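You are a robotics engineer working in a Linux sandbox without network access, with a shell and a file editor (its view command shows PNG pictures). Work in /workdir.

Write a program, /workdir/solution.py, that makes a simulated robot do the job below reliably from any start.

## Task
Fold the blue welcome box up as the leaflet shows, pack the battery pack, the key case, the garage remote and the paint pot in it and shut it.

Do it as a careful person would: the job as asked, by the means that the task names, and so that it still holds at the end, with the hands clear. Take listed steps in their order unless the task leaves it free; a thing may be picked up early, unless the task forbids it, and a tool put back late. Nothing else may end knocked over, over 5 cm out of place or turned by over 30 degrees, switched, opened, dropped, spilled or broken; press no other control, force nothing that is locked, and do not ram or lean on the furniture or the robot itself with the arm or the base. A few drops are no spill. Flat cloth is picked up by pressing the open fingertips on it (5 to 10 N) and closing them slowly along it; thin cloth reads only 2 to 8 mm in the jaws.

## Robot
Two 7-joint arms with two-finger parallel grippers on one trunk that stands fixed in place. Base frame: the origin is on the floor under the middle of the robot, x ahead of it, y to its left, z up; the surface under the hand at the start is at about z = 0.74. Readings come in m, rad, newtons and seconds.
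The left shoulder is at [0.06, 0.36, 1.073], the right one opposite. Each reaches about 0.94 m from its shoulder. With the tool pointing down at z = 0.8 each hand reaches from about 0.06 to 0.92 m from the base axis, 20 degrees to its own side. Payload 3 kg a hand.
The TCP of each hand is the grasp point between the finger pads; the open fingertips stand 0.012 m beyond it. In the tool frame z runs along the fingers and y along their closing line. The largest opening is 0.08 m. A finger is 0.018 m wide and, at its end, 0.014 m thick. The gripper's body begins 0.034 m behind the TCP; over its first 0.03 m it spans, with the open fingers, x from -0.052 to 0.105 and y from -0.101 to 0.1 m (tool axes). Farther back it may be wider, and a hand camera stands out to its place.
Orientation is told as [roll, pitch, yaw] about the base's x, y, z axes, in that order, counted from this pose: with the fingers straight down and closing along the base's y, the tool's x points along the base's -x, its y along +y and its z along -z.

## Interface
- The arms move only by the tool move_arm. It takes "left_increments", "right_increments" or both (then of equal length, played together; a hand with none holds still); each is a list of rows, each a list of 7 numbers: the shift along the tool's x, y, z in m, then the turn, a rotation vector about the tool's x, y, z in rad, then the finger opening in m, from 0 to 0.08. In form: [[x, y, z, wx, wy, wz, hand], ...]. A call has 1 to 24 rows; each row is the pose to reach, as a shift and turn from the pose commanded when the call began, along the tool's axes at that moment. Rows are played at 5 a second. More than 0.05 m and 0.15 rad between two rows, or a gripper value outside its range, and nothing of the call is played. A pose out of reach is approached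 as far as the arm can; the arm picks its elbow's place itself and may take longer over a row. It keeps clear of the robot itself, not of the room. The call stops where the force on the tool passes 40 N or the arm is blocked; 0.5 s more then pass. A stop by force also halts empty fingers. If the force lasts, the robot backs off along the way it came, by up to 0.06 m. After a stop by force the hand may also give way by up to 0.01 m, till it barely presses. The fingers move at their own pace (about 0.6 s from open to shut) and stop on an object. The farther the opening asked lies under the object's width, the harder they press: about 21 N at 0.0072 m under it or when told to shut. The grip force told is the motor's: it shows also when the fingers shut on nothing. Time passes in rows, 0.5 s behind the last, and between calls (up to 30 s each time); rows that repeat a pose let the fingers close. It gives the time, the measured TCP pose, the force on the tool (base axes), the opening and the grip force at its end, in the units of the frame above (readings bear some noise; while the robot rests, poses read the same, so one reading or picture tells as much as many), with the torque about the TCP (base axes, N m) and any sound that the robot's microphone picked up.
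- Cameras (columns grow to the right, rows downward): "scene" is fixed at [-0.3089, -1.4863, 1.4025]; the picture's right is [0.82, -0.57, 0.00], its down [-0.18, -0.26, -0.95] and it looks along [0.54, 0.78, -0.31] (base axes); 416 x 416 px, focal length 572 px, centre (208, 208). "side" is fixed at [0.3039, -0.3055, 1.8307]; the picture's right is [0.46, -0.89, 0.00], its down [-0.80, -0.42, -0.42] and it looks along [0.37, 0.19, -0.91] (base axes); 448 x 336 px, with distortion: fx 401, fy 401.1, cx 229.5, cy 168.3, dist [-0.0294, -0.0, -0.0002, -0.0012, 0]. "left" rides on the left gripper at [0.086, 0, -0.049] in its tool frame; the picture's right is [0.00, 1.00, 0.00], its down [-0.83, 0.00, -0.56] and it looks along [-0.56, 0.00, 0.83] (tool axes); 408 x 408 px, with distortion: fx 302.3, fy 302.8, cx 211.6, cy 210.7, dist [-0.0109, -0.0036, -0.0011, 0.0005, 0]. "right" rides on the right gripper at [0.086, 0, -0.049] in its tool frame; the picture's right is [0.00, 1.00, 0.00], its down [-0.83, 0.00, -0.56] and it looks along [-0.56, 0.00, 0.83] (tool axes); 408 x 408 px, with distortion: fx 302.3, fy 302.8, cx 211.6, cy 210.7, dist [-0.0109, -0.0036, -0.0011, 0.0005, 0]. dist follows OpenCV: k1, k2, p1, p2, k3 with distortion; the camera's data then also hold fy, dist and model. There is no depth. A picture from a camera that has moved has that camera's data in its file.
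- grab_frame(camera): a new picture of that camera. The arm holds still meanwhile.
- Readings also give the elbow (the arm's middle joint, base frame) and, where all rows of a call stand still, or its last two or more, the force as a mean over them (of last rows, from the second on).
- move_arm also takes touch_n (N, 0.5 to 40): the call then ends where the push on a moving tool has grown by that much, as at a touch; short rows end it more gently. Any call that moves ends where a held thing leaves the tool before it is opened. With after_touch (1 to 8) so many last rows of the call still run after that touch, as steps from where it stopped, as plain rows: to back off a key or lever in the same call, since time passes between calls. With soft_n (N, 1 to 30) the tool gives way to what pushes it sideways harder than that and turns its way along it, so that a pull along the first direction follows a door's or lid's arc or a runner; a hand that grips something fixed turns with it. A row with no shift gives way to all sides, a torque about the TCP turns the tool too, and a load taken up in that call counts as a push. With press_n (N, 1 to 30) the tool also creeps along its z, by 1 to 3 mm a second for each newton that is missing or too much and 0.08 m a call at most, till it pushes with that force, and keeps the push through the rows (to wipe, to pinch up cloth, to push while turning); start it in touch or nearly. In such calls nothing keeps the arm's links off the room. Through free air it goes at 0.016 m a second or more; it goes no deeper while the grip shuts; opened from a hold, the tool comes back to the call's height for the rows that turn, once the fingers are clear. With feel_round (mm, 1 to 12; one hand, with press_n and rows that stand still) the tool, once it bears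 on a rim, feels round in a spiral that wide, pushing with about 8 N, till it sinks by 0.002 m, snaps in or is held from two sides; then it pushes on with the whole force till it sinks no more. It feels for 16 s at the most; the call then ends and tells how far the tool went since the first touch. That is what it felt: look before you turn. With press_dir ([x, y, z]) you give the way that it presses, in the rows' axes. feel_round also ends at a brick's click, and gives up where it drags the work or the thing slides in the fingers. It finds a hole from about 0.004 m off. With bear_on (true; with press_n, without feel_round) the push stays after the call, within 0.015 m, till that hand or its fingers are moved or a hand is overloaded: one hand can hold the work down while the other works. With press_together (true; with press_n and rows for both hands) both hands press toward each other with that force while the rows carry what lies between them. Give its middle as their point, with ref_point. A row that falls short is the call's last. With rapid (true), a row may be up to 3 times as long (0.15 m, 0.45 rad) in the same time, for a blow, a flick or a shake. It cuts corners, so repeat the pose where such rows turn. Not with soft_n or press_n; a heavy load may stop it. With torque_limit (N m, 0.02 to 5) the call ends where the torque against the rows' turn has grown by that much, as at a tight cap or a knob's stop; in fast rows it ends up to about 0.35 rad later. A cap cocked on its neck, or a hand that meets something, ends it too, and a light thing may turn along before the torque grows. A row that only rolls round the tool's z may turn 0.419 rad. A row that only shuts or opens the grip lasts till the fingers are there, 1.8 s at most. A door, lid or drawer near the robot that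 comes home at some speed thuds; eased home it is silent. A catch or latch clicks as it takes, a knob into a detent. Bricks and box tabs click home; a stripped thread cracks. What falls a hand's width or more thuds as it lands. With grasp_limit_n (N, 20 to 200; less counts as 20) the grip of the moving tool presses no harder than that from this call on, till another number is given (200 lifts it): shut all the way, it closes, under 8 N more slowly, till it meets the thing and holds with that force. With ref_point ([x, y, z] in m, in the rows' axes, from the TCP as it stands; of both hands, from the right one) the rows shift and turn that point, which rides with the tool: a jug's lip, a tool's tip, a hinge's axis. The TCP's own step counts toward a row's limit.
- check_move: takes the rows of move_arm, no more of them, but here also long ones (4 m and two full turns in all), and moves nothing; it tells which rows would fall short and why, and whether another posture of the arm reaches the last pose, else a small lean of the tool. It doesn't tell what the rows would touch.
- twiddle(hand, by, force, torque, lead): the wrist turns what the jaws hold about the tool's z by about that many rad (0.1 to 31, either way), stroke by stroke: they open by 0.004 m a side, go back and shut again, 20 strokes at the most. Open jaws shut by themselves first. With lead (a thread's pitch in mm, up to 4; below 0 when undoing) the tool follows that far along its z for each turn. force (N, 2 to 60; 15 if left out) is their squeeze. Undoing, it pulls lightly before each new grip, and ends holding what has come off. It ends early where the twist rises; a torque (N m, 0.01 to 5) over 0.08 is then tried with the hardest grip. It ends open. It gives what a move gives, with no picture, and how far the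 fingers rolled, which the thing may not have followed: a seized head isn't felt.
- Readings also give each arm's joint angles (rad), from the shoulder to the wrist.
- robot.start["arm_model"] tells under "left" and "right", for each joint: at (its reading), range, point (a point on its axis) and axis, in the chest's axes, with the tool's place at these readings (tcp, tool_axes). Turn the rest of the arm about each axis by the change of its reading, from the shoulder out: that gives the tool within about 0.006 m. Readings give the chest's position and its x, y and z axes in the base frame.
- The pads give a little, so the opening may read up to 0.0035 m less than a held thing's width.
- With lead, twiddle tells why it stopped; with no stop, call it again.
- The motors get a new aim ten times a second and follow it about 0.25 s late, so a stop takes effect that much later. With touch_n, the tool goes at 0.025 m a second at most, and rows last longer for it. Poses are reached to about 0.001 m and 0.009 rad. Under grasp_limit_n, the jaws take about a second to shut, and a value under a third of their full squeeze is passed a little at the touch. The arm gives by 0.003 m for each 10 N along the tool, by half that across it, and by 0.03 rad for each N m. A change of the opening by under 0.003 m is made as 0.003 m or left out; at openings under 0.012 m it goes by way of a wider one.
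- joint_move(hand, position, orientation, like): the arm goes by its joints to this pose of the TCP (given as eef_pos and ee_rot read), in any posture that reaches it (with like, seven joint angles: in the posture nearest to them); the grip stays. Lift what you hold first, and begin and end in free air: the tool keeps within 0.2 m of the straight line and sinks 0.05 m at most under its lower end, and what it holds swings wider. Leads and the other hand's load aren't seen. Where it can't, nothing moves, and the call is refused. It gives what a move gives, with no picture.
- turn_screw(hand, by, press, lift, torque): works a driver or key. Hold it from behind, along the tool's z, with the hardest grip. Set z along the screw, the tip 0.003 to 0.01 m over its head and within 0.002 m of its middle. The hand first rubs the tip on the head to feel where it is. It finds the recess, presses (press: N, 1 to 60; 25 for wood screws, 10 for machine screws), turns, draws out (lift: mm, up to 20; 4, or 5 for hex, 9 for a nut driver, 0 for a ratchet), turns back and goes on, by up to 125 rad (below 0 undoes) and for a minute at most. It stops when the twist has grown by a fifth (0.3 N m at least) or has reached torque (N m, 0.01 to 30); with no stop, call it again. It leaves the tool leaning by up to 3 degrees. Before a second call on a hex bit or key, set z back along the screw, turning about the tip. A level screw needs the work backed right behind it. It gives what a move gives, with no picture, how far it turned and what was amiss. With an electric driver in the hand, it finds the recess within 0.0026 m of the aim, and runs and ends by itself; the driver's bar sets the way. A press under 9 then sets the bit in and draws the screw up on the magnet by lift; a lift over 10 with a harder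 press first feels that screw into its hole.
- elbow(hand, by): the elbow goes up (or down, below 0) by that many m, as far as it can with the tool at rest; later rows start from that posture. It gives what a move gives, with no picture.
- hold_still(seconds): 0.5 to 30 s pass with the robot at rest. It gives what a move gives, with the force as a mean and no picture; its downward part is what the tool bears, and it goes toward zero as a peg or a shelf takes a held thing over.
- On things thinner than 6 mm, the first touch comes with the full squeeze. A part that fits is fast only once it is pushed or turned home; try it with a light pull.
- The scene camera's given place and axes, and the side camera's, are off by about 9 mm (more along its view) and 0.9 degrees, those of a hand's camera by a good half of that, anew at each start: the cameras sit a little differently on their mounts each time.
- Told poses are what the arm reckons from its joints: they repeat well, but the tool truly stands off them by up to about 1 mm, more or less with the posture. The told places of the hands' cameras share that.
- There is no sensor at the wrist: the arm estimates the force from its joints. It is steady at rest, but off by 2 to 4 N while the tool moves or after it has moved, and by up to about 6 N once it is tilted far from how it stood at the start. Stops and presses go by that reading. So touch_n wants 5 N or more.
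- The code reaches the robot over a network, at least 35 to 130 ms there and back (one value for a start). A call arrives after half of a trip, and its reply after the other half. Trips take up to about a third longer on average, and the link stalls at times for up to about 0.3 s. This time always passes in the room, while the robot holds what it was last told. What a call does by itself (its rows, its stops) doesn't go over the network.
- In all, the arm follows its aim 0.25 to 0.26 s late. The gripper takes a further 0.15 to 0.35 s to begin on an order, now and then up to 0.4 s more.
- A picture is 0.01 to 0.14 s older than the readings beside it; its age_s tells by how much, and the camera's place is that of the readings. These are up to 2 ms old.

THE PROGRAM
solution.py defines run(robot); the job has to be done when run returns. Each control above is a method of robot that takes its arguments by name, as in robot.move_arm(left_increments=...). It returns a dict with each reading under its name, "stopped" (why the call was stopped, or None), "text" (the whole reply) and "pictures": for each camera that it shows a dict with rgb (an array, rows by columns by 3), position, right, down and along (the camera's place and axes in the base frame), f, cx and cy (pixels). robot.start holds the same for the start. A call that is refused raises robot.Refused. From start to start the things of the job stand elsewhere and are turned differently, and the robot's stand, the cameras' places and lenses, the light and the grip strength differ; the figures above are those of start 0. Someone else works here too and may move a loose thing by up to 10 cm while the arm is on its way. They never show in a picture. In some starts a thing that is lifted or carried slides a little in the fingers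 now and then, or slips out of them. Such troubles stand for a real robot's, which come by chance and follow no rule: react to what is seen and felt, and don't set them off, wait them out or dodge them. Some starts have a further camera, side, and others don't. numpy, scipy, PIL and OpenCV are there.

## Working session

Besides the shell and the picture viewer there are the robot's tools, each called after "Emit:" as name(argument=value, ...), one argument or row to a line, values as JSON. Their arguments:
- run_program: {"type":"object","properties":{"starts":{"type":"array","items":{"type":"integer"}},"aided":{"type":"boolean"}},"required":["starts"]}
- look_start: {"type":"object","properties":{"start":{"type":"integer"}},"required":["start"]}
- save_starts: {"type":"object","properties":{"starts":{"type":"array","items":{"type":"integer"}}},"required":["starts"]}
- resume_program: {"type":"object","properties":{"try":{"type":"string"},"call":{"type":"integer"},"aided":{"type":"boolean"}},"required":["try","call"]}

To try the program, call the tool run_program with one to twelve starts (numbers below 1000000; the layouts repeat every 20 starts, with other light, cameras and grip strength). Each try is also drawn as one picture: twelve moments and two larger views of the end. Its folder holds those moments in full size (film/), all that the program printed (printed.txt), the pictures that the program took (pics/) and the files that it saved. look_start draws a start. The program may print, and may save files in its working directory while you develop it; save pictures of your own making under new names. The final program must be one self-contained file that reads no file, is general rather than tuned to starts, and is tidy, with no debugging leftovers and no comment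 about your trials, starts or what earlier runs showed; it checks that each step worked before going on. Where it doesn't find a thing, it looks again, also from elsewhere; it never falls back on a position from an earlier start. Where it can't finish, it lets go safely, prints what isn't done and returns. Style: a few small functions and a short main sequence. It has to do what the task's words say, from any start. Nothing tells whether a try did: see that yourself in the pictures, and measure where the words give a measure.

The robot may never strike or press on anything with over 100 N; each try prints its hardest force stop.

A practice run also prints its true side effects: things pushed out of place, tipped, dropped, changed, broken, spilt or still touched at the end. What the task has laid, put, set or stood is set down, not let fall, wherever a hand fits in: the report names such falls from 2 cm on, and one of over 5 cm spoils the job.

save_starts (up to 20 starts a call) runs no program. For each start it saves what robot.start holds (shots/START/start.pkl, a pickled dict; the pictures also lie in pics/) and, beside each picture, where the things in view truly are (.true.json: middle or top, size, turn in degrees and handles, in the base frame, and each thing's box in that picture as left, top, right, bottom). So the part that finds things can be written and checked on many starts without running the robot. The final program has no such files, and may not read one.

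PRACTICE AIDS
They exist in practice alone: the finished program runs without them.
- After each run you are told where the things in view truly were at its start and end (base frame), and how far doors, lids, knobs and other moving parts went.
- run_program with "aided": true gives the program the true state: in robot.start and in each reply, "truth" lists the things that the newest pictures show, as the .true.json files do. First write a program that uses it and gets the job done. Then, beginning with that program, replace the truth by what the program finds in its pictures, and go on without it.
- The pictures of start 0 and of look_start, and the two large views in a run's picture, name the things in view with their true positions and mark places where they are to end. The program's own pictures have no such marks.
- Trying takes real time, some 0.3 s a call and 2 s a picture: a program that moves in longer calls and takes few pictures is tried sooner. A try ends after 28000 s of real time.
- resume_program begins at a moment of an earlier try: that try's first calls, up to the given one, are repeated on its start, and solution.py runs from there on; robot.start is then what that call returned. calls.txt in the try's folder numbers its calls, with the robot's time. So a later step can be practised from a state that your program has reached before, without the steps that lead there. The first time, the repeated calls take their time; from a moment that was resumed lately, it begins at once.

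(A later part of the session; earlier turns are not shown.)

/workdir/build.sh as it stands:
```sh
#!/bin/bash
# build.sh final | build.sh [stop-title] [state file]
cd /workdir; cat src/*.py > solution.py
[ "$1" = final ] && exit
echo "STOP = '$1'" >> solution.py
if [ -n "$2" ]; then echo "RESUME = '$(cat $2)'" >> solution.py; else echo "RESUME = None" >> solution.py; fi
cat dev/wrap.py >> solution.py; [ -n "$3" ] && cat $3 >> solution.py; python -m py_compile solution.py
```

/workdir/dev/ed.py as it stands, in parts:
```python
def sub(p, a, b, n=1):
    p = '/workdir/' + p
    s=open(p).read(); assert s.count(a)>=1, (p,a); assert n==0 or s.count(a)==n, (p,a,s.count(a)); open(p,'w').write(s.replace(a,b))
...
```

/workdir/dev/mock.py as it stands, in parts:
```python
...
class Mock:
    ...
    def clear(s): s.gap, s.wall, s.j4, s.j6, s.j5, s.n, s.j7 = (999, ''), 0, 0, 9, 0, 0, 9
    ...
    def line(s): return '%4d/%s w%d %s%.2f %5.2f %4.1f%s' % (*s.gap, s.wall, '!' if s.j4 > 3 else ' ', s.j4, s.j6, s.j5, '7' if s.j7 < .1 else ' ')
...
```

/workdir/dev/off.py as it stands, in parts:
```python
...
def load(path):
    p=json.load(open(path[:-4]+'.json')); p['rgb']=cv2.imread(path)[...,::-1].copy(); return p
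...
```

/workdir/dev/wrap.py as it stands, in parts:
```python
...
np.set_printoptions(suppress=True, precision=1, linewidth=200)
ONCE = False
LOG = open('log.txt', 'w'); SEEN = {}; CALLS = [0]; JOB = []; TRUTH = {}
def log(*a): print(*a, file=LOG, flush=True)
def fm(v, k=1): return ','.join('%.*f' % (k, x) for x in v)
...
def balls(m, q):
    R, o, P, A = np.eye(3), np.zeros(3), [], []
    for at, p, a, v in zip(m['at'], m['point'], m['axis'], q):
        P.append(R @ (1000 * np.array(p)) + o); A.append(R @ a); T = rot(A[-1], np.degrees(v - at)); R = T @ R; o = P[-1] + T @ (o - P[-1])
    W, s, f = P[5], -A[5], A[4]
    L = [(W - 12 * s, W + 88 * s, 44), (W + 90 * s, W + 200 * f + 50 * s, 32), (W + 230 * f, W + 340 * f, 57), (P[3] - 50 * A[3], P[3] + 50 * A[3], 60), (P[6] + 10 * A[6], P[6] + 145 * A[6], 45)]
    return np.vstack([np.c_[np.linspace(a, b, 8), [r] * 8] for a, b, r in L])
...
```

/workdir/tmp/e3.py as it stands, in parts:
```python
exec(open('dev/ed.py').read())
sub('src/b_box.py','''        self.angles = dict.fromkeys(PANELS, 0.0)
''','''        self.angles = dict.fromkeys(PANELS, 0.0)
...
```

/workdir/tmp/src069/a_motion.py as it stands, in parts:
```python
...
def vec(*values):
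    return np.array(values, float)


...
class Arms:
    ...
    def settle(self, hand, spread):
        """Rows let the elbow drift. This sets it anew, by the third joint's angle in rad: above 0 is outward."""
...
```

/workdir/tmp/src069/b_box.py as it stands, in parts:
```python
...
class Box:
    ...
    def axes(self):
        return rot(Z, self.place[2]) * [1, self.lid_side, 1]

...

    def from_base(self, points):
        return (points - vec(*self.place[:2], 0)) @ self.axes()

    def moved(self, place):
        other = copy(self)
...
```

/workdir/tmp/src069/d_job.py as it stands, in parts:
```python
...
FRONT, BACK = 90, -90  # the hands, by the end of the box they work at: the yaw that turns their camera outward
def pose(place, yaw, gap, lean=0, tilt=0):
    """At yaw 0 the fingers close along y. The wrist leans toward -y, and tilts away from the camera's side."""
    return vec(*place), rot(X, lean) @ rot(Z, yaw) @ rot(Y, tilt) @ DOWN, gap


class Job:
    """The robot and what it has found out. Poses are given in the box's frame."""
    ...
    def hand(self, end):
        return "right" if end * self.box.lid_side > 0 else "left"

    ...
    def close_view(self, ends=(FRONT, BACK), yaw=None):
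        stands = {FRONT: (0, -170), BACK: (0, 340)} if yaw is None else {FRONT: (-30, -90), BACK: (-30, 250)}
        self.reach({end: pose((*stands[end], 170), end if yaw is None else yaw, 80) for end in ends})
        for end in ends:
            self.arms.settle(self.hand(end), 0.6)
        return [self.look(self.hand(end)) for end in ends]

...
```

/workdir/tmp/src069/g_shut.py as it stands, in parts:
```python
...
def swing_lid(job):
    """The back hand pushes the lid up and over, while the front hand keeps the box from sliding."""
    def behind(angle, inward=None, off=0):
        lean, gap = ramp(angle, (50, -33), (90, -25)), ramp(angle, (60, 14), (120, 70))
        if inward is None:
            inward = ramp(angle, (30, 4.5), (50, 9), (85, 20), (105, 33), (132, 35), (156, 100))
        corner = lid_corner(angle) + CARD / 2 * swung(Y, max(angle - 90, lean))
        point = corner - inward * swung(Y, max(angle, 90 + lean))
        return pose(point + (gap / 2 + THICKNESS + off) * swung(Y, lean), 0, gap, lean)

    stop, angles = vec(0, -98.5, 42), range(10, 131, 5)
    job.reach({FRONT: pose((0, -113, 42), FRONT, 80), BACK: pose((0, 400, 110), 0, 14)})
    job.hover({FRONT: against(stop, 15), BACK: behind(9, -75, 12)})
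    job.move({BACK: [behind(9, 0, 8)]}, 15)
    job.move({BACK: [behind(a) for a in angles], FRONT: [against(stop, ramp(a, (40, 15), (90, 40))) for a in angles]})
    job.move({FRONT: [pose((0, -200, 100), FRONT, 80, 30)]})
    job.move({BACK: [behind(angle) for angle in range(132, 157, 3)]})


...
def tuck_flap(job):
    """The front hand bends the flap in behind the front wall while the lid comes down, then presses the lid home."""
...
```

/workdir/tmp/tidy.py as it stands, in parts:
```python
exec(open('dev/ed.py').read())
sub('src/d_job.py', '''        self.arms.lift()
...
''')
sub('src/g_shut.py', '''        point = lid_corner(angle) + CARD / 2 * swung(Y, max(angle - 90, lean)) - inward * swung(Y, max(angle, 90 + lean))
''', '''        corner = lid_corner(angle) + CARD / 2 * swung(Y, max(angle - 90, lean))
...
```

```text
truly, at the start (base frame, m): blue welcome box middle [0.51, -0.053, 0.741], turned 5.0 degrees; battery pack middle [0.555, 0.378, 0.748], turned 77.0 degrees; blue welcome box inside top [0.51, -0.052, 0.743], turned 5.0 degrees; key case middle [0.606, -0.316, 0.749], turned -86.0 degrees; garage remote middle [0.548, -0.416, 0.748], turned 29.0 degrees; paint pot middle [0.714, 0.418, 0.75], turned -119.0 degrees; blue welcome box right front ear middle [0.636, -0.165, 0.741], turned to -0.0 degrees (shut 90.0, open 0.0); blue welcome box inner wall middle [0.526, -0.228, 0.741], turned to 0.0 degrees (shut 90.0, open 0.0); blue welcome box wall top middle [0.524, -0.201, 0.741], turned to -0.0 degrees (shut 90.0, open 0.0); blue welcome box front wall middle [0.521, -0.174, 0.741], turned to -0.0 degrees (shut 90.0, open 0.0); blue welcome box right side middle [0.626, -0.043, 0.741], turned to 0.0 degrees (shut 90.0, open 0.0); blue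 welcome box right lid wing middle [0.595, 0.195, 0.741], turned to 0.0 degrees (shut 90.0, open 0.0); blue welcome box left front ear middle [0.406, -0.186, 0.741], turned to -0.0 degrees (shut 90.0, open 0.0); blue welcome box lid middle [0.489, 0.182, 0.741], turned to 0.0 degrees (shut 90.0, open 0.0); blue welcome box lid flap middle [0.48, 0.293, 0.741], turned to 0.0 degrees (shut 90.0, open 0.0); blue welcome box right back ear middle [0.615, 0.077, 0.741], turned to 0.0 degrees (shut 90.0, open 0.0)
truly, at the end (base frame, m): blue welcome box middle [0.521, -0.046, 0.741], turned 0.0 degrees; blue welcome box inside top [0.521, -0.044, 0.743], turned 0.0 degrees; key case middle [0.554, -0.081, 0.752], turned -91.0 degrees; garage remote middle [0.56, -0.004, 0.751], turned -1.0 degrees; blue welcome box wall top middle [0.521, -0.139, 0.79], turned to 88.0 degrees (shut 90.0, open 0.0); blue welcome box front wall middle [0.521, -0.143, 0.766], turned to 89.4 degrees (shut 90.0, open 0.0); blue welcome box inner wall middle [0.521, -0.135, 0.766], turned to 91.1 degrees (shut 90.0, open 0.0); blue welcome box lid flap middle [0.521, -0.131, 0.768], turned to 86.4 degrees (shut 90.0, open 0.0); blue welcome box left front ear middle [0.458, -0.139, 0.766], turned to 89.6 degrees (shut 90.0, open 0.0); blue welcome box right front ear middle [0.583, -0.14, 0.766], turned to 89.6 degrees (shut 90.0, open 0.0); blue welcome box lid middle [0.521, -0.039, 0.788], turned to 93.3 degrees (shut 90.0, open 0.0); blue welcome box right lid wing middle [0.608, -0.042, 0.769], turned to 90.9 degrees (shut 90.0, open 0.0); blue welcome box left lid wing middle [0.435, -0.041, 0.769], turned to 90.2 degrees (shut 90.0, open 0.0); blue welcome box left side middle [0.43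, -0.045, 0.766], turned to 89.3 degrees (shut 90.0, open 0.0); blue welcome box right side middle [0.613, -0.046, 0.766], turned to 89.3 degrees (shut 90.0, open 0.0); blue welcome box back wall middle [0.522, 0.052, 0.766], turned to 87.4 degrees (shut 90.0, open 0.0)
truly, parts that move: blue welcome box right front ear turns from 90 (shut) to 0 (open) degrees: -0 at the start, -0 to 168.6 on the way, 89.6 at the end; blue welcome box inner wall turns from 90 (shut) to 0 (open) degrees: 0 at the start, 0 to 109.1 on the way, 91.1 at the end; blue welcome box wall top turns from 90 (shut) to 0 (open) degrees: -0 at the start, -0 to 97 on the way, 88 at the end; blue welcome box front wall turns from 90 (shut) to 0 (open) degrees: -0 at the start, -0.2 to 90.2 on the way, 89.4 at the end; blue welcome box right side turns from 90 (shut) to 0 (open) degrees: 0 at the start, 0 to 91.9 on the way, 89.3 at the end; blue welcome box right lid wing turns from 90 (shut) to 0 (open) degrees: 0 at the start, 0 to 172 on the way, 90.9 at the end; blue welcome box left front ear turns from 90 (shut) to 0 (open) degrees: -0 at the start, -0 to 168.7 on the way, 89.6 at the end; blue welcome box lid turns from 90 (shut) to 0 (open) degrees: 0 at the start, -2.4 to 93.3 on the way, 93.3 at the end
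Could not make room: the battery pack is not between the fingers.
Could not pack the battery pack: the battery pack is not between the fingers.
The box is folded, packed and shut.

start 49: the program ran to its end; ended at 813 s after 513 calls; force stops 1, the hardest at 40 N; side effects: none; picture: runs/069_start49/film.png
truly, at the start (base frame, m): blue welcome box middle [0.466, 0.065, 0.741], turned -25.0 degrees; battery pack middle [0.426, 0.471, 0.748], turned -173.0 degrees; blue welcome box inside top [0.466, 0.067, 0.743], turned -25.0 degrees; key case middle [0.642, -0.305, 0.749], turned 54.0 degrees; garage remote middle [0.715, -0.151, 0.748], turned 21.0 degrees; paint pot middle [0.521, 0.499, 0.75], turned -73.0 degrees; blue welcome box right front ear middle [0.52, -0.094, 0.741], turned to -0.0 degrees (shut 90.0, open 0.0); blue welcome box inner wall middle [0.393, -0.094, 0.741], turned to 0.0 degrees (shut 90.0, open 0.0); blue welcome box wall top middle [0.404, -0.07, 0.741], turned to -0.0 degrees (shut 90.0, open 0.0); blue welcome box front wall middle [0.415, -0.045, 0.741], turned to -0.0 degrees (shut 90.0, open 0.0); blue welcome box right side middle [0.571, 0.017, 0.741], turned to 0.0 degrees (shut 90.0, open 0.0); blue welcome box left lid wing middle [0.469, 0.327, 0.741], turned to 0.0 degrees (shut 90.0, open 0.0); blue welcome box lid middle [0.564, 0.28, 0.741], turned to 0.0 degrees (shut 90.0, open 0.0); blue welcome box left back ear middle [0.41, 0.222, 0.741], turned to 0.0 degrees (shut 90.0, open 0.0); blue welcome box back wall middle [0.516, 0.175, 0.741], turned to -0.0 degrees (shut 90.0, open 0.0); blue welcome box lid flap middle [0.61, 0.381, 0.741], turned to 0.0 degrees (shut 90.0, open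 0.0)
truly, at the end (base frame, m): blue welcome box middle [0.439, 0.056, 0.741], turned -9.0 degrees; battery pack middle [0.416, 0.103, 0.751], turned -100.0 degrees; blue welcome box inside top [0.439, 0.058, 0.743], turned -9.0 degrees; garage remote middle [0.485, 0.091, 0.751], turned -10.0 degrees; blue welcome box wall top middle [0.424, -0.036, 0.79], turned to 87.9 degrees (shut 90.0, open 0.0); blue welcome box front wall middle [0.423, -0.04, 0.766], turned to 89.4 degrees (shut 90.0, open 0.0); blue welcome box inner wall middle [0.424, -0.033, 0.766], turned to 91.3 degrees (shut 90.0, open 0.0); blue welcome box lid flap middle [0.425, -0.028, 0.767], turned to 86.3 degrees (shut 90.0, open 0.0); blue welcome box right front ear middle [0.486, -0.047, 0.766], turned to 89.6 degrees (shut 90.0, open 0.0); blue welcome box left front ear middle [0.362, -0.026, 0.766], turned to 89.6 degrees (shut 90.0, open 0.0); blue welcome box lid middle [0.44, 0.063, 0.788], turned to 93.4 degrees (shut 90.0, open 0.0); blue welcome box right lid wing middle [0.525, 0.046, 0.769], turned to 91.5 degrees (shut 90.0, open 0.0); blue welcome box left lid wing middle [0.354, 0.074, 0.769], turned to 91.0 degrees (shut 90.0, open 0.0); blue welcome box right side middle [0.53, 0.041, 0.766], turned to 89.3 degrees (shut 90.0, open 0.0); blue welcome box left side middle [0.348, 0.071, 0.766], turned to 89.3 degrees (shut 90.0, open 0.0); blue welcome box back wall middle [0.455, 0.152, 0.766], turned to 87.4 degrees (shut 90.0, open 0.0)
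truly, parts that move: blue welcome box right front ear turns from 90 (shut) to 0 (open) degrees: -0 at the start, -0 to 168.9 on the way, 89.6 at the end; blue welcome box inner wall turns from 90 (shut) to 0 (open) degrees: 0 at the start, -1.6 to 110.5 on the way, 91.3 at the end; blue welcome box wall top turns from 90 (shut) to 0 (open) degrees: -0 at the start, -0 to 97.7 on the way, 87.9 at the end; blue welcome box front wall turns from 90 (shut) to 0 (open) degrees: -0 at the start, -0.2 to 92.6 on the way, 89.4 at the end; blue welcome box right side turns from 90 (shut) to 0 (open) degrees: 0 at the start, 0 to 92 on the way, 89.3 at the end; blue welcome box left lid wing turns from 90 (shut) to 0 (open) degrees: 0 at the start, 0 to 172 on the way, 91 at the end; blue welcome box lid turns from 90 (shut) to 0 (open) degrees: 0 at the start, -2.3 to 93.4 on the way, 93.4 at the end; blue welcome box left back ear turns from 90 (shut) to 0 (open) degrees: 0 at the start, 0 to 168.6 on the way, 89.5 at the end
Could not fold the walls: the inner wall does not go down.
The box is folded, packed and shut.
```

```bash
cd /workdir
grep -n "blocked" runs/069_start42/calls.txt | cut -c1-200; sed -n '505,522p' runs/069_start42/calls.txt | cut -c1-140; ls runs/069_start42/film; cat dev/kin.py | head -60
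```

```text
505 776.6 s move_arm
506 777.7 s move_arm
507 779.3 s move_arm
508 780.1 s move_arm
509 781.2 s move_arm
510 784.2 s move_arm
511 785.2 s move_arm
512 786.8 s move_arm
513 787.9 s move_arm
514 789.2 s move_arm
515 792.2 s move_arm
516 792.3 s grab_frame
517 792.4 s grab_frame
518 794.6 s move_arm
519 794.7 s grab_frame
520 794.8 s grab_frame
521 799.4 s move_arm
522 800.1 s move_arm
00_0s.png
01_43s.png
02_65s.png
03_110s.png
04_160s.png
05_201s.png
06_285s.png
07_356s.png
08_490s.png
09_677s.png
10_752s.png
11_859s.png
import pickle, numpy as np
from scipy.spatial.transform import Rotation
START = pickle.load(open('/workdir/shots/0/start.pkl', 'rb')); MODEL = START['arm_model']
def rod(a, t):
    K = np.array([[0, -a[2], a[1]], [a[2], 0, -a[0]], [-a[1], a[0], 0]]); return np.eye(3) + np.sin(t) * K + (1 - np.cos(t)) * K @ K
def fk(h, q):
    m = MODEL[h]; R, o, P, A = np.eye(3), np.zeros(3), [], []
    for at, p, a, v in zip(m['at'], m['point'], m['axis'], q):
        P.append(R @ p + o); A.append(R @ a / np.linalg.norm(a)); T = rod(A[-1], v - at); R = T @ R; o = P[-1] + T @ (o - P[-1])
    return R @ m['tcp'] + o, R @ np.array(m['tool_axes']).T, np.array(P), np.array(A)
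def ik(h, q, tip, axes, n=3):
    goal = (tip - 12 * axes[:, 2]) / 1000 + (0, 0, .740 - 1.073); q = np.array(q, float)
    for _ in range(n):
        p, R, P, A = fk(h, q); J = np.c_[np.cross(A, p - P), A].T; E = axes @ R.T
        e = np.r_[goal - p, np.array([E[2, 1] - E[1, 2], E[0, 2] - E[2, 0], E[1, 0] - E[0, 1]]) / 2]
        d = J.T @ np.linalg.solve(J @ J.T + 1e-5 * np.eye(6), e); q += d / max(1, np.abs(d).max() / .3)
    return q
def line(h, q, a, b, n):
    w = Rotation.from_matrix(a[1].T @ b[1]).as_rotvec()
    for t in np.arange(1, n + 1) / n: q = ik(h, q, a[0] + t * (b[0] - a[0]), a[1] @ Rotation.from_rotvec(t * w).as_matrix())
    return q
```

View /workdir/runs/069_start42/film.png

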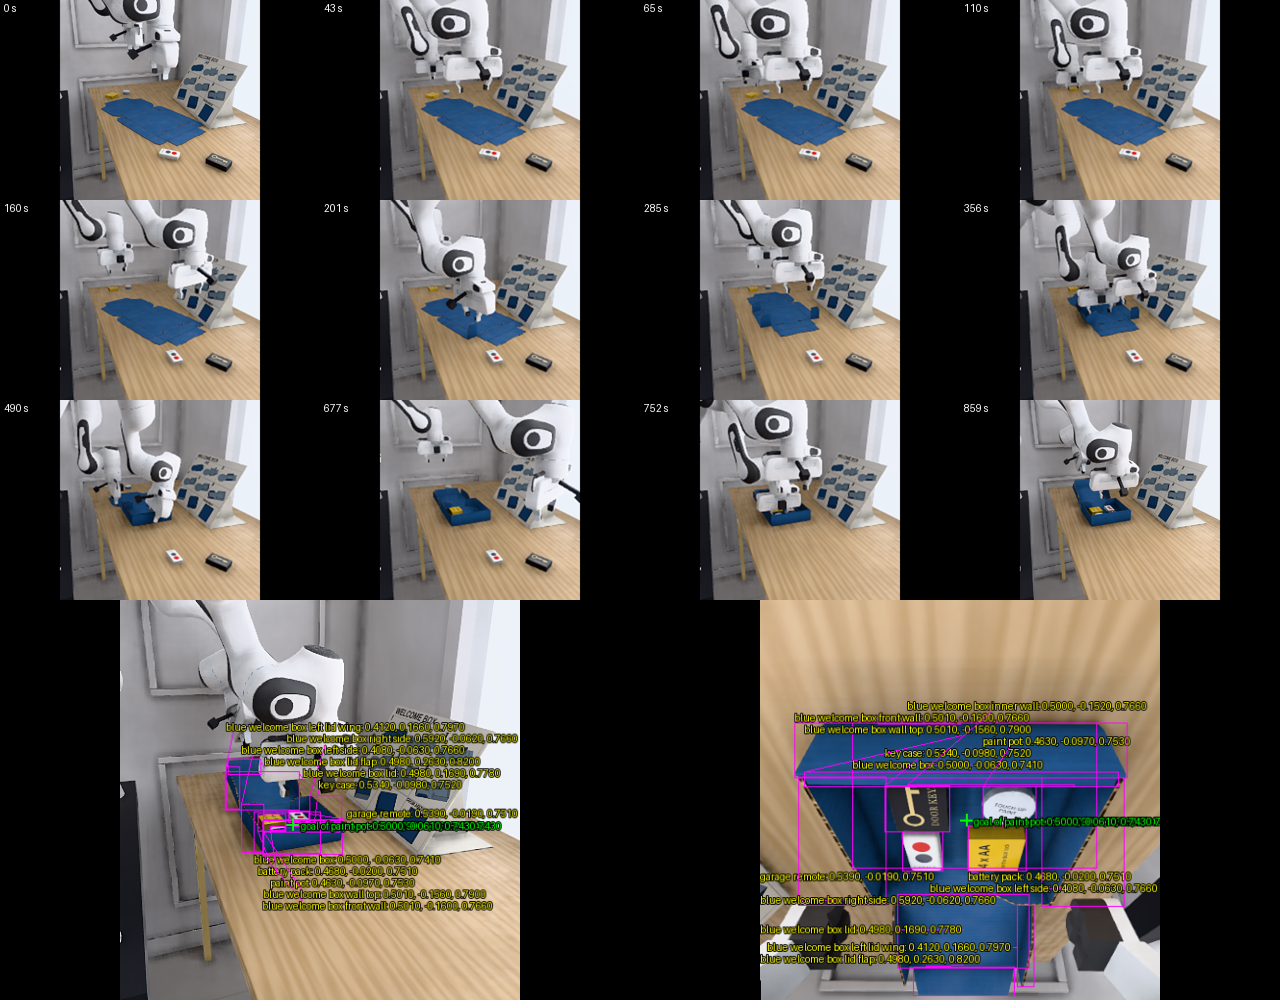

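```bash
cd /workdir; cat dev/mock.py | cut -c1-220; grep -h "shut the lid\|END" runs/055_start22/log.txt | cut -c1-200; grep FIT runs/055_start22/log.txt | tail -1 | cut -c1-60
```

```text
import re, glob, sys
src = ''.join(open(f).read() for f in sorted(glob.glob('/workdir/src/*.py')))
exec(re.sub(r'raise Failure\(.*', 'pass', src)); exec(open('/workdir/dev/kin.py').read())
def balls(h, q):
    p, R, P, A = fk(h, q); P = 1000 * P; p = 1000 * p; W, s, f = P[5], -A[5] * np.sign(np.cross(P[6] - P[5], -R[:, 2]) @ -A[5]), A[4] * np.sign(A[4] @ (P[3] - P[5]))
    L = [(W - 12 * s, W + 88 * s, 44), (W + 90 * s, W + 200 * f + 50 * s, 32), (W + 230 * f, W + 340 * f, 57), (P[3] - 50 * A[3], P[3] + 50 * A[3], 60),
         (p - 110 * R[:, 2], p - 245 * R[:, 2], 45), (p - 70 * R[:, 2] - 70 * R[:, 1], p - 70 * R[:, 2] + 70 * R[:, 1], 32)]
    return np.vstack([np.c_[np.linspace(a, b, 8), [r] * 8] for a, b, r in L])
class Mock:
    Refused = KeyError
    def __init__(s):
        s.q = {h: np.array(START[h + '_joint angles']) for h in SIDE}; s.g = {h: .08 for h in SIDE}; s.start = s.reply(); s.clear()
    def clear(s): s.gap, s.wall, s.j4, s.j6, s.j5, s.n, s.j7 = (999, ''), 0, 0, 9, 0, 0, 9
    def tip(s, h):
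        p, R = fk(h, s.q[h])[:2]; R = Rotation.from_matrix(R).as_matrix(); return 1000 * p + (0, 0, 333) + 12 * R[:, 2], R
    def reply(s):
        r = dict(stopped=None, text='')
        for h in SIDE:
            p, R = s.tip(h); r.update({h + '_eef_pos': (p - 12 * R[:, 2] + 740 * Z) / 1000, h + '_ee_rot': Rotation.from_matrix(R @ DOWN).as_euler('xyz'), h + '_finger_gap': max(s.g[h], .009), h + '_joint angles': s.q[h]
        return r
    def move_arm(s, **kw):
        rows = {h: kw[h + '_increments'] for h in SIDE if h + '_increments' in kw}; base = {h: s.tip(h) for h in rows}
        for i in range(len(next(iter(rows.values())))):
            for h in rows:
                r = np.array(rows[h][i]); p, R = base[h]; R2 = R @ Rotation.from_rotvec(r[3:6]).as_matrix(); s.g[h] = r[6]
                goal = p - 12 * R[:, 2] + R @ r[:3] * 1000 + 12 * R2[:, 2], R2; now = s.tip(h)
                s.q[h] = line(h, s.q[h], now, goal, 1 + int(np.linalg.norm(goal[0] - now[0]) / 14 + 20 * np.abs(R2 - now[1]).max()))
                q = s.q[h]; s.j4 = max(s.j4, q[3]); s.j6 = min(s.j6, q[5]); s.j5 = max(s.j5, q[4], key=abs); s.j7 = min(s.j7, 2.077 - q[6], q[6] + 3.648)
            A, B = (balls(h, s.q[h]) for h in SIDE); D = np.linalg.norm(A[:, None, :3] - B[:, :3], axis=2) - A[:, 3:] - B[:, 3]; D[40:, 40:] = 999
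            s.gap = min(s.gap, (D.min(), '%d%d' % (D.argmin() // 48 // 8, D.argmin() % 48 // 8))); s.wall = max(s.wall, (A[:, 1] + A[:, 3]).max())
        return s.reply()
    def joint_move(s, hand, like, **kw):
        s.q[hand] = ik(hand, like, *s.tip(hand), n=12); s.n += 1; return s.reply()
    def line(s): return '%4d/%s w%d %s%.2f %5.2f %4.1f%s' % (*s.gap, s.wall, '!' if s.j4 > 3 else ' ', s.j4, s.j6, s.j5, '7' if s.j7 < .1 else ' ')
Job.look = lambda self, hand: None
def inspect_(self, expected=(), ends=(FRONT, BACK)): self.box.angles.update(expected); self.close_view(ends)
Job.inspect = inspect_
_press = Job.press
def press_(self, *a, **k):
    _press(self, *a, **k)
    for o in self.offsets.values(): o[:] = 0
Job.press = press_
def dry(place, side=1, only=''):
    m = Mock(); job = Job(m); job.box.place = job.workplace = vec(*place); job.box.lid_side = side; job.close_view(); out = {}
    S = [(n, partial(fold_ear, name=n)) for n in EARS] + [('walls', fold_walls), ('crack', crack_wings)] + [('aside', partial(shift_box, away=True)), ('flap', fold_flap)] + [(n, partial(fold_wing, name=n)) for n in WINGS
    job.box.angles.update(dict.fromkeys(WINGS, 8))
    for n, f in S:
        if re.search(only, n): m.clear(); f(job); out[n] = m.line()
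    return out
def table(places, only=''):
    from multiprocessing import Pool
    with Pool(4) as p: R = p.starmap(dry, [(p[:3], p[3] if len(p) > 3 else 1, only) for p in places])
    print(' ' * 9, *['%-31s' % (p,) for p in places])
    for n in R[0]: print('%-9s' % ''.join(w[:3] for w in n.split()), *[r[n] + '|' for r in R])
== #491 t731 shut the lid off -0.0,0.1,0.0 0.5,-0.5,-0.1 | before: gap 152#477 wall 464#482 j6 0.24,0.29
== END #514 t772 | before: gap 87#505 wall 531#495 j6 0.15,0.13
 FIT #514 True 498.6,-63.5,0.4  174/180 72/74 fw=88(89) wt=8
```

```bash
cd /workdir && cp solution.py tmp/final069.py && cat > tmp/x.py <<'EOF'
def run(robot):
    r = robot.start
    print([l[:260] for l in r['text'].split('\n') if not l.startswith(('right', 'chest'))])
    A = balls(r['arm_model']['left'], r['left_joint angles']); print(A[(A[:, 1] + A[:, 3]).reshape(5, 8).argmax(1) + 8 * np.arange(5)].round())
EOF
./build.sh '' '' tmp/x.py; cat dev/layouts.py | head -20; ls dev; python - <<'EOF'
import json,glob
for f in sorted(glob.glob('/workdir/shots/2/pics/*.true.json')): print(f, [t['name'] for t in json.load(open(f)) if 'blue' not in t['name']] if isinstance(json.load(open(f)), list) else list(json.load(open(f))))
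EOF
```

```text
import json,glob,numpy as np,cv2
def things(n):
    T={}
    for f in sorted(glob.glob(f'shots/{n}/pics/*.true.json')):
        t=json.load(open(f)); t=t if isinstance(t,list) else t.get('things',t)
        T.update({x['name']:x for x in t})
    return T
if __name__=='__main__':
  for n in range(20):
    T=things(n); b=T['blue welcome box']; L=T.get('leaflet')
    print(n,b['centre'][:2],b['yaw'],'L',L and (L['centre'],L['yaw']),[k for k in T if not k.startswith('blue') and k not in('leaflet','battery pack','key case','garage remote','paint pot')], 'side' if glob.glob(f'shots/{n}/pics/*side.png') else '')
drop.py
e1.py
e10.py
e11.py
e12.py
e13.py
e14.py
e15.py
e16.py
e17.py
e18.py
e19.py
e2.py
e20.py
e21.py
e3.py
e4.py
e5.py
e6.py
e7.py
e8.py
e9.py
ed.py
geom.py
kin.py
l.sh
layouts.py
lib0.py
lib1.py
lib2.py
lib3.py
lib4.py
lib5.py
lib6.py
lib7.py
lib8.py
mkinject.py
mock.py
off.py
outline.py
s.sh
sheet.py
states.py
stock.py
summ.py
things_eval.py
true_poses.npy
vis0.py
wrap.py
/workdir/shots/2/pics/000_left.true.json ['time_s', 'things']
/workdir/shots/2/pics/000_right.true.json ['time_s', 'things']
/workdir/shots/2/pics/000_scene.true.json ['time_s', 'things']
/workdir/shots/2/pics/000_side.true.json ['time_s', 'things']
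```

Emit:
resume_program(
  try="069_start42",
  call=512,
  aided=true,
)

```text
start 42: the program ran to its end; ended at 787 s after 0 calls; force stops 0; side effects: none; picture: runs/070_start42/film.png
truly, at the start (base frame, m): blue welcome box middle [0.536, -0.156, 0.741], turned 19.0 degrees; battery pack middle [0.406, 0.264, 0.748], turned -141.0 degrees; blue welcome box inside top [0.535, -0.155, 0.743], turned 19.0 degrees; key case middle [0.595, -0.515, 0.749], turned -62.0 degrees; garage remote middle [0.467, -0.418, 0.748], turned -132.0 degrees; paint pot middle [0.5, 0.294, 0.75], turned 164.0 degrees; blue welcome box left front ear middle [0.467, -0.31, 0.741], turned to -0.0 degrees (shut 90.0, open 0.0); blue welcome box front wall middle [0.576, -0.27, 0.741], turned to -0.0 degrees (shut 90.0, open 0.0); blue welcome box wall top middle [0.585, -0.296, 0.741], turned to -0.0 degrees (shut 90.0, open 0.0); blue welcome box left side middle [0.427, -0.194, 0.741], turned to 0.0 degrees (shut 90.0, open 0.0); blue welcome box inner wall middle [0.594, -0.321, 0.741], turned to 0.0 degrees (shut 90.0, open 0.0); blue welcome box lid middle [0.458, 0.067, 0.741], turned to 0.0 degrees (shut 90.0, open 0.0); blue welcome box right lid wing middle [0.557, 0.105, 0.741], turned to 0.0 degrees (shut 90.0, open 0.0); blue welcome box back wall middle [0.496, -0.042, 0.741], turned to -0.0 degrees (shut 90.0, open 0.0); blue welcome box left lid wing middle [0.357, 0.035, 0.741], turned to 0.0 degrees (shut 90.0, open 0.0); blue welcome box right back ear middle [0.605, -0.005, 0.741], turned to 0.0 degrees (shut 90.0, open 0.0)
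truly, at the end (base frame, m): blue welcome box middle [0.5, -0.063, 0.741], turned 0.0 degrees; battery pack middle [0.468, -0.02, 0.751], turned -89.0 degrees; blue welcome box inside top [0.5, -0.061, 0.743], turned 0.0 degrees; key case middle [0.534, -0.098, 0.752], turned -90.0 degrees; garage remote middle [0.539, -0.019, 0.751], turned -179.0 degrees; paint pot middle [0.463, -0.097, 0.753], turned 165.0 degrees; blue welcome box wall top middle [0.501, -0.156, 0.79], turned to 88.0 degrees (shut 90.0, open 0.0); blue welcome box front wall middle [0.501, -0.16, 0.766], turned to 89.4 degrees (shut 90.0, open 0.0); blue welcome box inner wall middle [0.5, -0.152, 0.766], turned to 91.1 degrees (shut 90.0, open 0.0); blue welcome box right front ear middle [0.563, -0.156, 0.766], turned to 89.6 degrees (shut 90.0, open 0.0); blue welcome box left front ear middle [0.438, -0.157, 0.766], turned to 89.6 degrees (shut 90.0, open 0.0); blue welcome box lid flap middle [0.498, 0.263, 0.82], turned to 57.2 degrees (shut 90.0, open 0.0); blue welcome box right side middle [0.592, -0.062, 0.766], turned to 89.1 degrees (shut 90.0, open 0.0); blue welcome box left side middle [0.408, -0.063, 0.766], turned to 89.1 degrees (shut 90.0, open 0.0); blue welcome box lid middle [0.498, 0.169, 0.778], turned to -0.8 degrees (shut 90.0, open 0.0); blue welcome box left lid wing middle [0.412, 0.166, 0.797], turned to 90.4 degrees (shut 90.0, open 0.0)
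truly, parts that move: blue welcome box left front ear turns from 90 (shut) to 0 (open) degrees: -0 at the start, -0 to 169.3 on the way, 89.6 at the end; blue welcome box front wall turns from 90 (shut) to 0 (open) degrees: -0 at the start, -0.1 to 90.2 on the way, 89.4 at the end; blue welcome box wall top turns from 90 (shut) to 0 (open) degrees: -0 at the start, -0 to 88 on the way, 88 at the end; blue welcome box left side turns from 90 (shut) to 0 (open) degrees: 0 at the start, -0.1 to 92 on the way, 89.1 at the end; blue welcome box inner wall turns from 90 (shut) to 0 (open) degrees: 0 at the start, 0 to 109.1 on the way, 91.1 at the end; blue welcome box lid turns from 90 (shut) to 0 (open) degrees: 0 at the start, -0.8 to 12.3 on the way, -0.8 at the end; blue welcome box right lid wing turns from 90 (shut) to 0 (open) degrees: 0 at the start, 0 to 172 on the way, 91.7 at the end; blue welcome box back wall turns from 90 (shut) to 0 (open) degrees: -0 at the start, -0.3 to 0.5 on the way, 0 at the end
['clock: 786.8', 'left_eef_pos: [0.4964, 0.3383, 0.8283]', 'left_ee_rot: [-0.576, -0.005, 0.002]', 'left_force: [0.0, 0.9, 1.2]', 'left_torque: [0.26, 0.12, 0.03]', 'left_finger_gap: 0.0141', 'left_gripper_force: 0.0', 'left_joint angles: [-0.768, 0.302, 0.668, 2.519, 0.754, 0.583, -0.791]', 'left_elbow: [0.2081, 0.4309, 1.355]', "left joints allow a turn about the tool's z of: [4.189, -2.967]"]
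[[425. 406. -42.  44.]
 [391. 394. 164.  32.]
 [300. 441. 273.  57.]
 [202. 480. 273.  60.]
 [495. 472. -39.  45.]]
```

```bash
cd /workdir && cat > dev/wallm.py <<'EOF'
import glob, pickle, zlib, base64, re, sys, numpy as np
seen = set()
for d in sorted(glob.glob('/workdir/runs/0[5-9]*_start*') + glob.glob('/workdir/runs/1*_start*'), reverse=True):
    n = int(d.split('start')[1]); F = sorted(glob.glob(d + '/state*.txt'))
    if n % 20 in seen or len(F) < 20 or (len(sys.argv) > 1 and '/' + sys.argv[1] not in d): continue
    seen.add(n % 20); S = pickle.loads(zlib.decompress(base64.b64decode(open(F[-1]).read())))
    top = S['maps'][0]; end = -900 + 2 * np.flatnonzero(top[:, 225])[-1]; rend = -900 + 2 * np.flatnonzero(top[:, 225])[0]
    L = [l for l in open(d + '/log.txt') if l.startswith('==')]
    W = sorted([(int(re.search(r'wall (\d+)#', b)[1]), ' '.join(a.split(' off')[0].split()[3:]).replace('the ', '')) for a, b in zip(L, L[1:])], reverse=True)
    print('%2d' % (n % 20), d[-11:-8], 'end', end, rend, 'at', S['job']['workplace'], *['%s %+d;' % (t[:14], w - end) for w, t in W[:4]])
EOF
python dev/wallm.py | sort -n
```

```text
14 062 end 558 -658 at [460. -40.   6.] shut lid -23; crease back wa -32; find blank -63; pack paint pot -74;
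15 062 end 700 -512 at [530. 100.   0.] shut lid -17; pack paint pot -67; pack battery p -94; make room -95;
16 062 end 660 -560 at [520.  40.   0.] shut lid -42; find blank -104; pack battery p -108; crease wings -112;
17 062 end 558 -656 at [500. -40.  -3.] shut lid -18; pack battery p -36; make room -53; crease wings -55;
18 062 end 556 -658 at [530. -40.   0.] shut lid -3; pack battery p -16; pack paint pot -42; make room -49;
19 062 end 658 -564 at [520.  20.  -6.] pack paint pot -43; shut lid -59; crease wings -108; pack battery p -142;
```

```bash
cd /workdir; cp tmp/final069.py solution.py; sed -i 's/len(F) < 20/len(F) < 15/' dev/wallm.py && python dev/wallm.py | sort -n | head -14; grep -o "for n in WINGS\].*" dev/mock.py
```

```text
 0 050 end 508 -706 at [530. -80.  -3.] shut lid +38; pack paint pot +1; make room -14; fold near back -14;
 1 053 end 558 -660 at [480. -40.   0.] shut lid +9; crease wings -52; pack battery p -58; make room -63;
 2 055 end 510 -708 at [500. -60.   0.] shut lid +21; crease wings -17; pack battery p -23; make room -23;
 3 055 end 688 -514 at [430.  60.  -6.] shut lid -48; pack battery p -110; pack paint pot -116; crease wings -141;
 4 056 end 606 -612 at [520.   0.   0.] shut lid -26; crease wings -89; pack battery p -90; make room -96;
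 5 056 end 606 -608 at [530.   0.   0.] make room -62; crease wings -67; pack battery p -81; find blank -120;
 6 060 end 608 -614 at [430. -20.   6.] pack paint pot -17; shut lid -53; crease back wa -82; pack battery p -99;
 7 056 end 608 -614 at [460.   0.  -3.] shut lid -25; find blank -62; make room -83; crease wings -93;
 9 060 end 688 -514 at [440.  60.  -9.] shut lid -56; pack battery p -115; make room -118; crease wings -127;
10 056 end 656 -564 at [440.   0.   3.] shut lid -15; slide box back -67; pack paint pot -121; pack battery p -166;
11 060 end 608 -610 at [530.   0.   0.] shut lid -28; pack battery p -77; crease wings -98; pack paint pot -107;
12 060 end 558 -656 at [520. -40.   0.] shut lid -22; pack battery p -44; crease wings -54; make room -56;
13 060 end 558 -660 at [520. -40.   0.] pack battery p -15; shut lid -19; crease wings -45; find blank -78;
14 062 end 558 -658 at [460. -40.   6.] shut lid -23; crease back wa -32; find blank -63; pack paint pot -74;
for n in WINGS] + [('return', partial(shift_box, away=False))] + [('back', crease_back), ('shut', shut_lid)]
```

```bash
cd /workdir && cat > tmp/m.py <<'EOF'
exec(open('/workdir/dev/mock.py').read())
def one(place, q3, side=1):
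    m = Mock(); job = Job(m); job.box.place = job.workplace = vec(*place); job.box.lid_side = side; job.close_view()
    _reach = Job.reach; info = []
    def reach(self, poses, height=85):
        _reach(self, poses, height)
        if BACK in poses and poses[BACK][0][1] == 400:
            h = job.hand(BACK); info.append(m.q[h][2])
            if q3 is not None: job.arms.settle(h, q3 + .5); job.arms.settle(h, q3); info[0] = m.q[h][2]
    Job.reach = reach
    m.clear(); swing_lid(job); a = m.line(); qa = m.q['left'].copy(); m.clear(); tuck_flap(job); Job.reach = _reach
    return '%5.2f' % info[0] + a + m.line()
from multiprocessing import Pool
for place in [(500, -63, 0), (530, -100, 0), (530, -40, 0), (410, 0, -3), (440, 60, -9), (530, 100, 0), (430, -20, 6)]:
    with Pool(4) as p: R = p.starmap(one, [(place, q) for q in (None, .6, .3, 0)])
    print(place); [print('  ', r) for r in R]
EOF
OMP_NUM_THREADS=1 python tmp/m.py
```

```text
(500, -63, 0)
    0.48 156/54 w568  2.60  0.13  0.9   56/54 w424  2.58  0.14 -0.4 
    0.58 156/54 w587  2.60  0.13  0.9   56/54 w429  2.58  0.14 -0.4 
    0.30 156/54 w534  2.60  0.13  0.9   56/54 w410  2.58  0.15 -0.4 
    0.01 156/54 w516  2.60  0.13  1.1   56/54 w383  2.58  0.19  0.6 
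(530, -100, 0)
    0.38 156/54 w556  2.50  0.21  0.8   56/54 w400  2.50  0.21 -0.3 
    0.53 156/54 w588  2.50  0.21  0.6   56/54 w410  2.50  0.21 -0.3 
    0.28 156/54 w536  2.50  0.22  0.8   56/54 w392  2.50  0.21 -0.3 
    0.01 156/54 w492  2.49  0.23  1.0   56/54 w367  2.50  0.24  0.5 
(530, -40, 0)
    0.39 156/54 w579  2.50  0.16  0.8   56/54 w437  2.48  0.19 -0.4 
    0.54 156/54 w606  2.50  0.16  0.7   56/54 w447  2.48  0.19 -0.4 
    0.28 156/54 w557  2.50  0.16  0.8   56/54 w427  2.48  0.20 -0.4 
    0.01 156/54 w539  2.50  0.16  1.0   56/54 w399  2.48  0.24  0.6 
(410, 0, -3)
    0.73 156/54 w579  2.87 -0.24  1.1   56/54 w455  2.83 -0.01 -0.6 
    0.57 156/54 w579  2.87 -0.24  1.0   56/54 w442  2.83 -0.01  0.7 
    0.28 156/54 w579  2.87 -0.24  1.0   56/54 w414  2.83 -0.01  1.0 
   -0.01 156/54 w579  2.87 -0.24  1.2   56/54 w388  2.83 -0.01  1.2 
(440, 60, -9)
    0.48 156/54 w633  2.79 -0.40  0.9   56/54 w488  2.72  0.03 -0.8 
    0.56 155/54 w633  2.79 -0.40  1.0   55/54 w494  2.72  0.03 -0.8 
    0.29 156/54 w633  2.79 -0.40  0.8   56/54 w466  2.72  0.03 -0.8 
    0.01 156/54 w633  2.79 -0.40  0.9   56/54 w434  2.72  0.03  0.9 
(530, 100, 0)
    0.36 156/54 w679  2.47  0.05  0.7   56/54 w507  2.43  0.24 -0.4 
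    0.78 156/54 w693  2.49  0.05 -0.4   56/54 w538  2.44  0.23 -0.4 
    0.27 156/54 w679  2.47  0.05  0.7   56/54 w496  2.42  0.26  0.4 
    0.00 156/54 w679  2.47  0.05  0.7   56/54 w464  2.40  0.28  0.7 
(430, -20, 6)
    0.71 156/54 w556  2.94 -0.06  1.3   56/54 w432  2.70 -0.07  0.6 
    0.79 156/54 w556  2.94 -0.06  1.3   56/54 w435  2.70 -0.07  0.5 
    0.21 156/54 w556  2.94  0.06  1.4   56/54 w387  2.70  0.05  1.2 
   -0.03 156/54 w556  2.94  0.06  1.4   56/54 w364  2.70  0.12  1.4 
```

```bash
cd /workdir && cat > tmp/e.py <<'EOF'
exec(open('dev/ed.py').read())
sub('src/g_shut.py', '''BACK: pose((0, 400, 110), 0, 14)})
''', '''BACK: pose((0, 400, 140), 0, 14)})
    job.arms.settle(job.hand(BACK), 0)  # the lean swings the elbow out, where a wall may be
''')
sub('src/b_box.py', '''    def from_base(self, points):
        return (points - vec(*self.place[:2], 0)) @ self.axes()

''', '')
sub('dev/wrap.py', "ONCE = False\n", "ONCE = False\nBox.from_base = lambda self, points: (points - vec(*self.place[:2], 0)) @ self.axes()\n")
EOF
python tmp/e.py && ./build.sh && grep -n "settle" src/*.py
```

```text
src/a_motion.py:159:                self.settle(hand, 0.6)
src/a_motion.py:164:    def settle(self, hand, spread):
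src/d_job.py:93:            self.arms.settle(self.hand(end), 0.6)
src/e_place.py:69:        arms.settle(grip.hand, 0)
src/g_shut.py:43:    job.arms.settle(job.hand(BACK), 0)  # the lean swings the elbow out, where a wall may be
```

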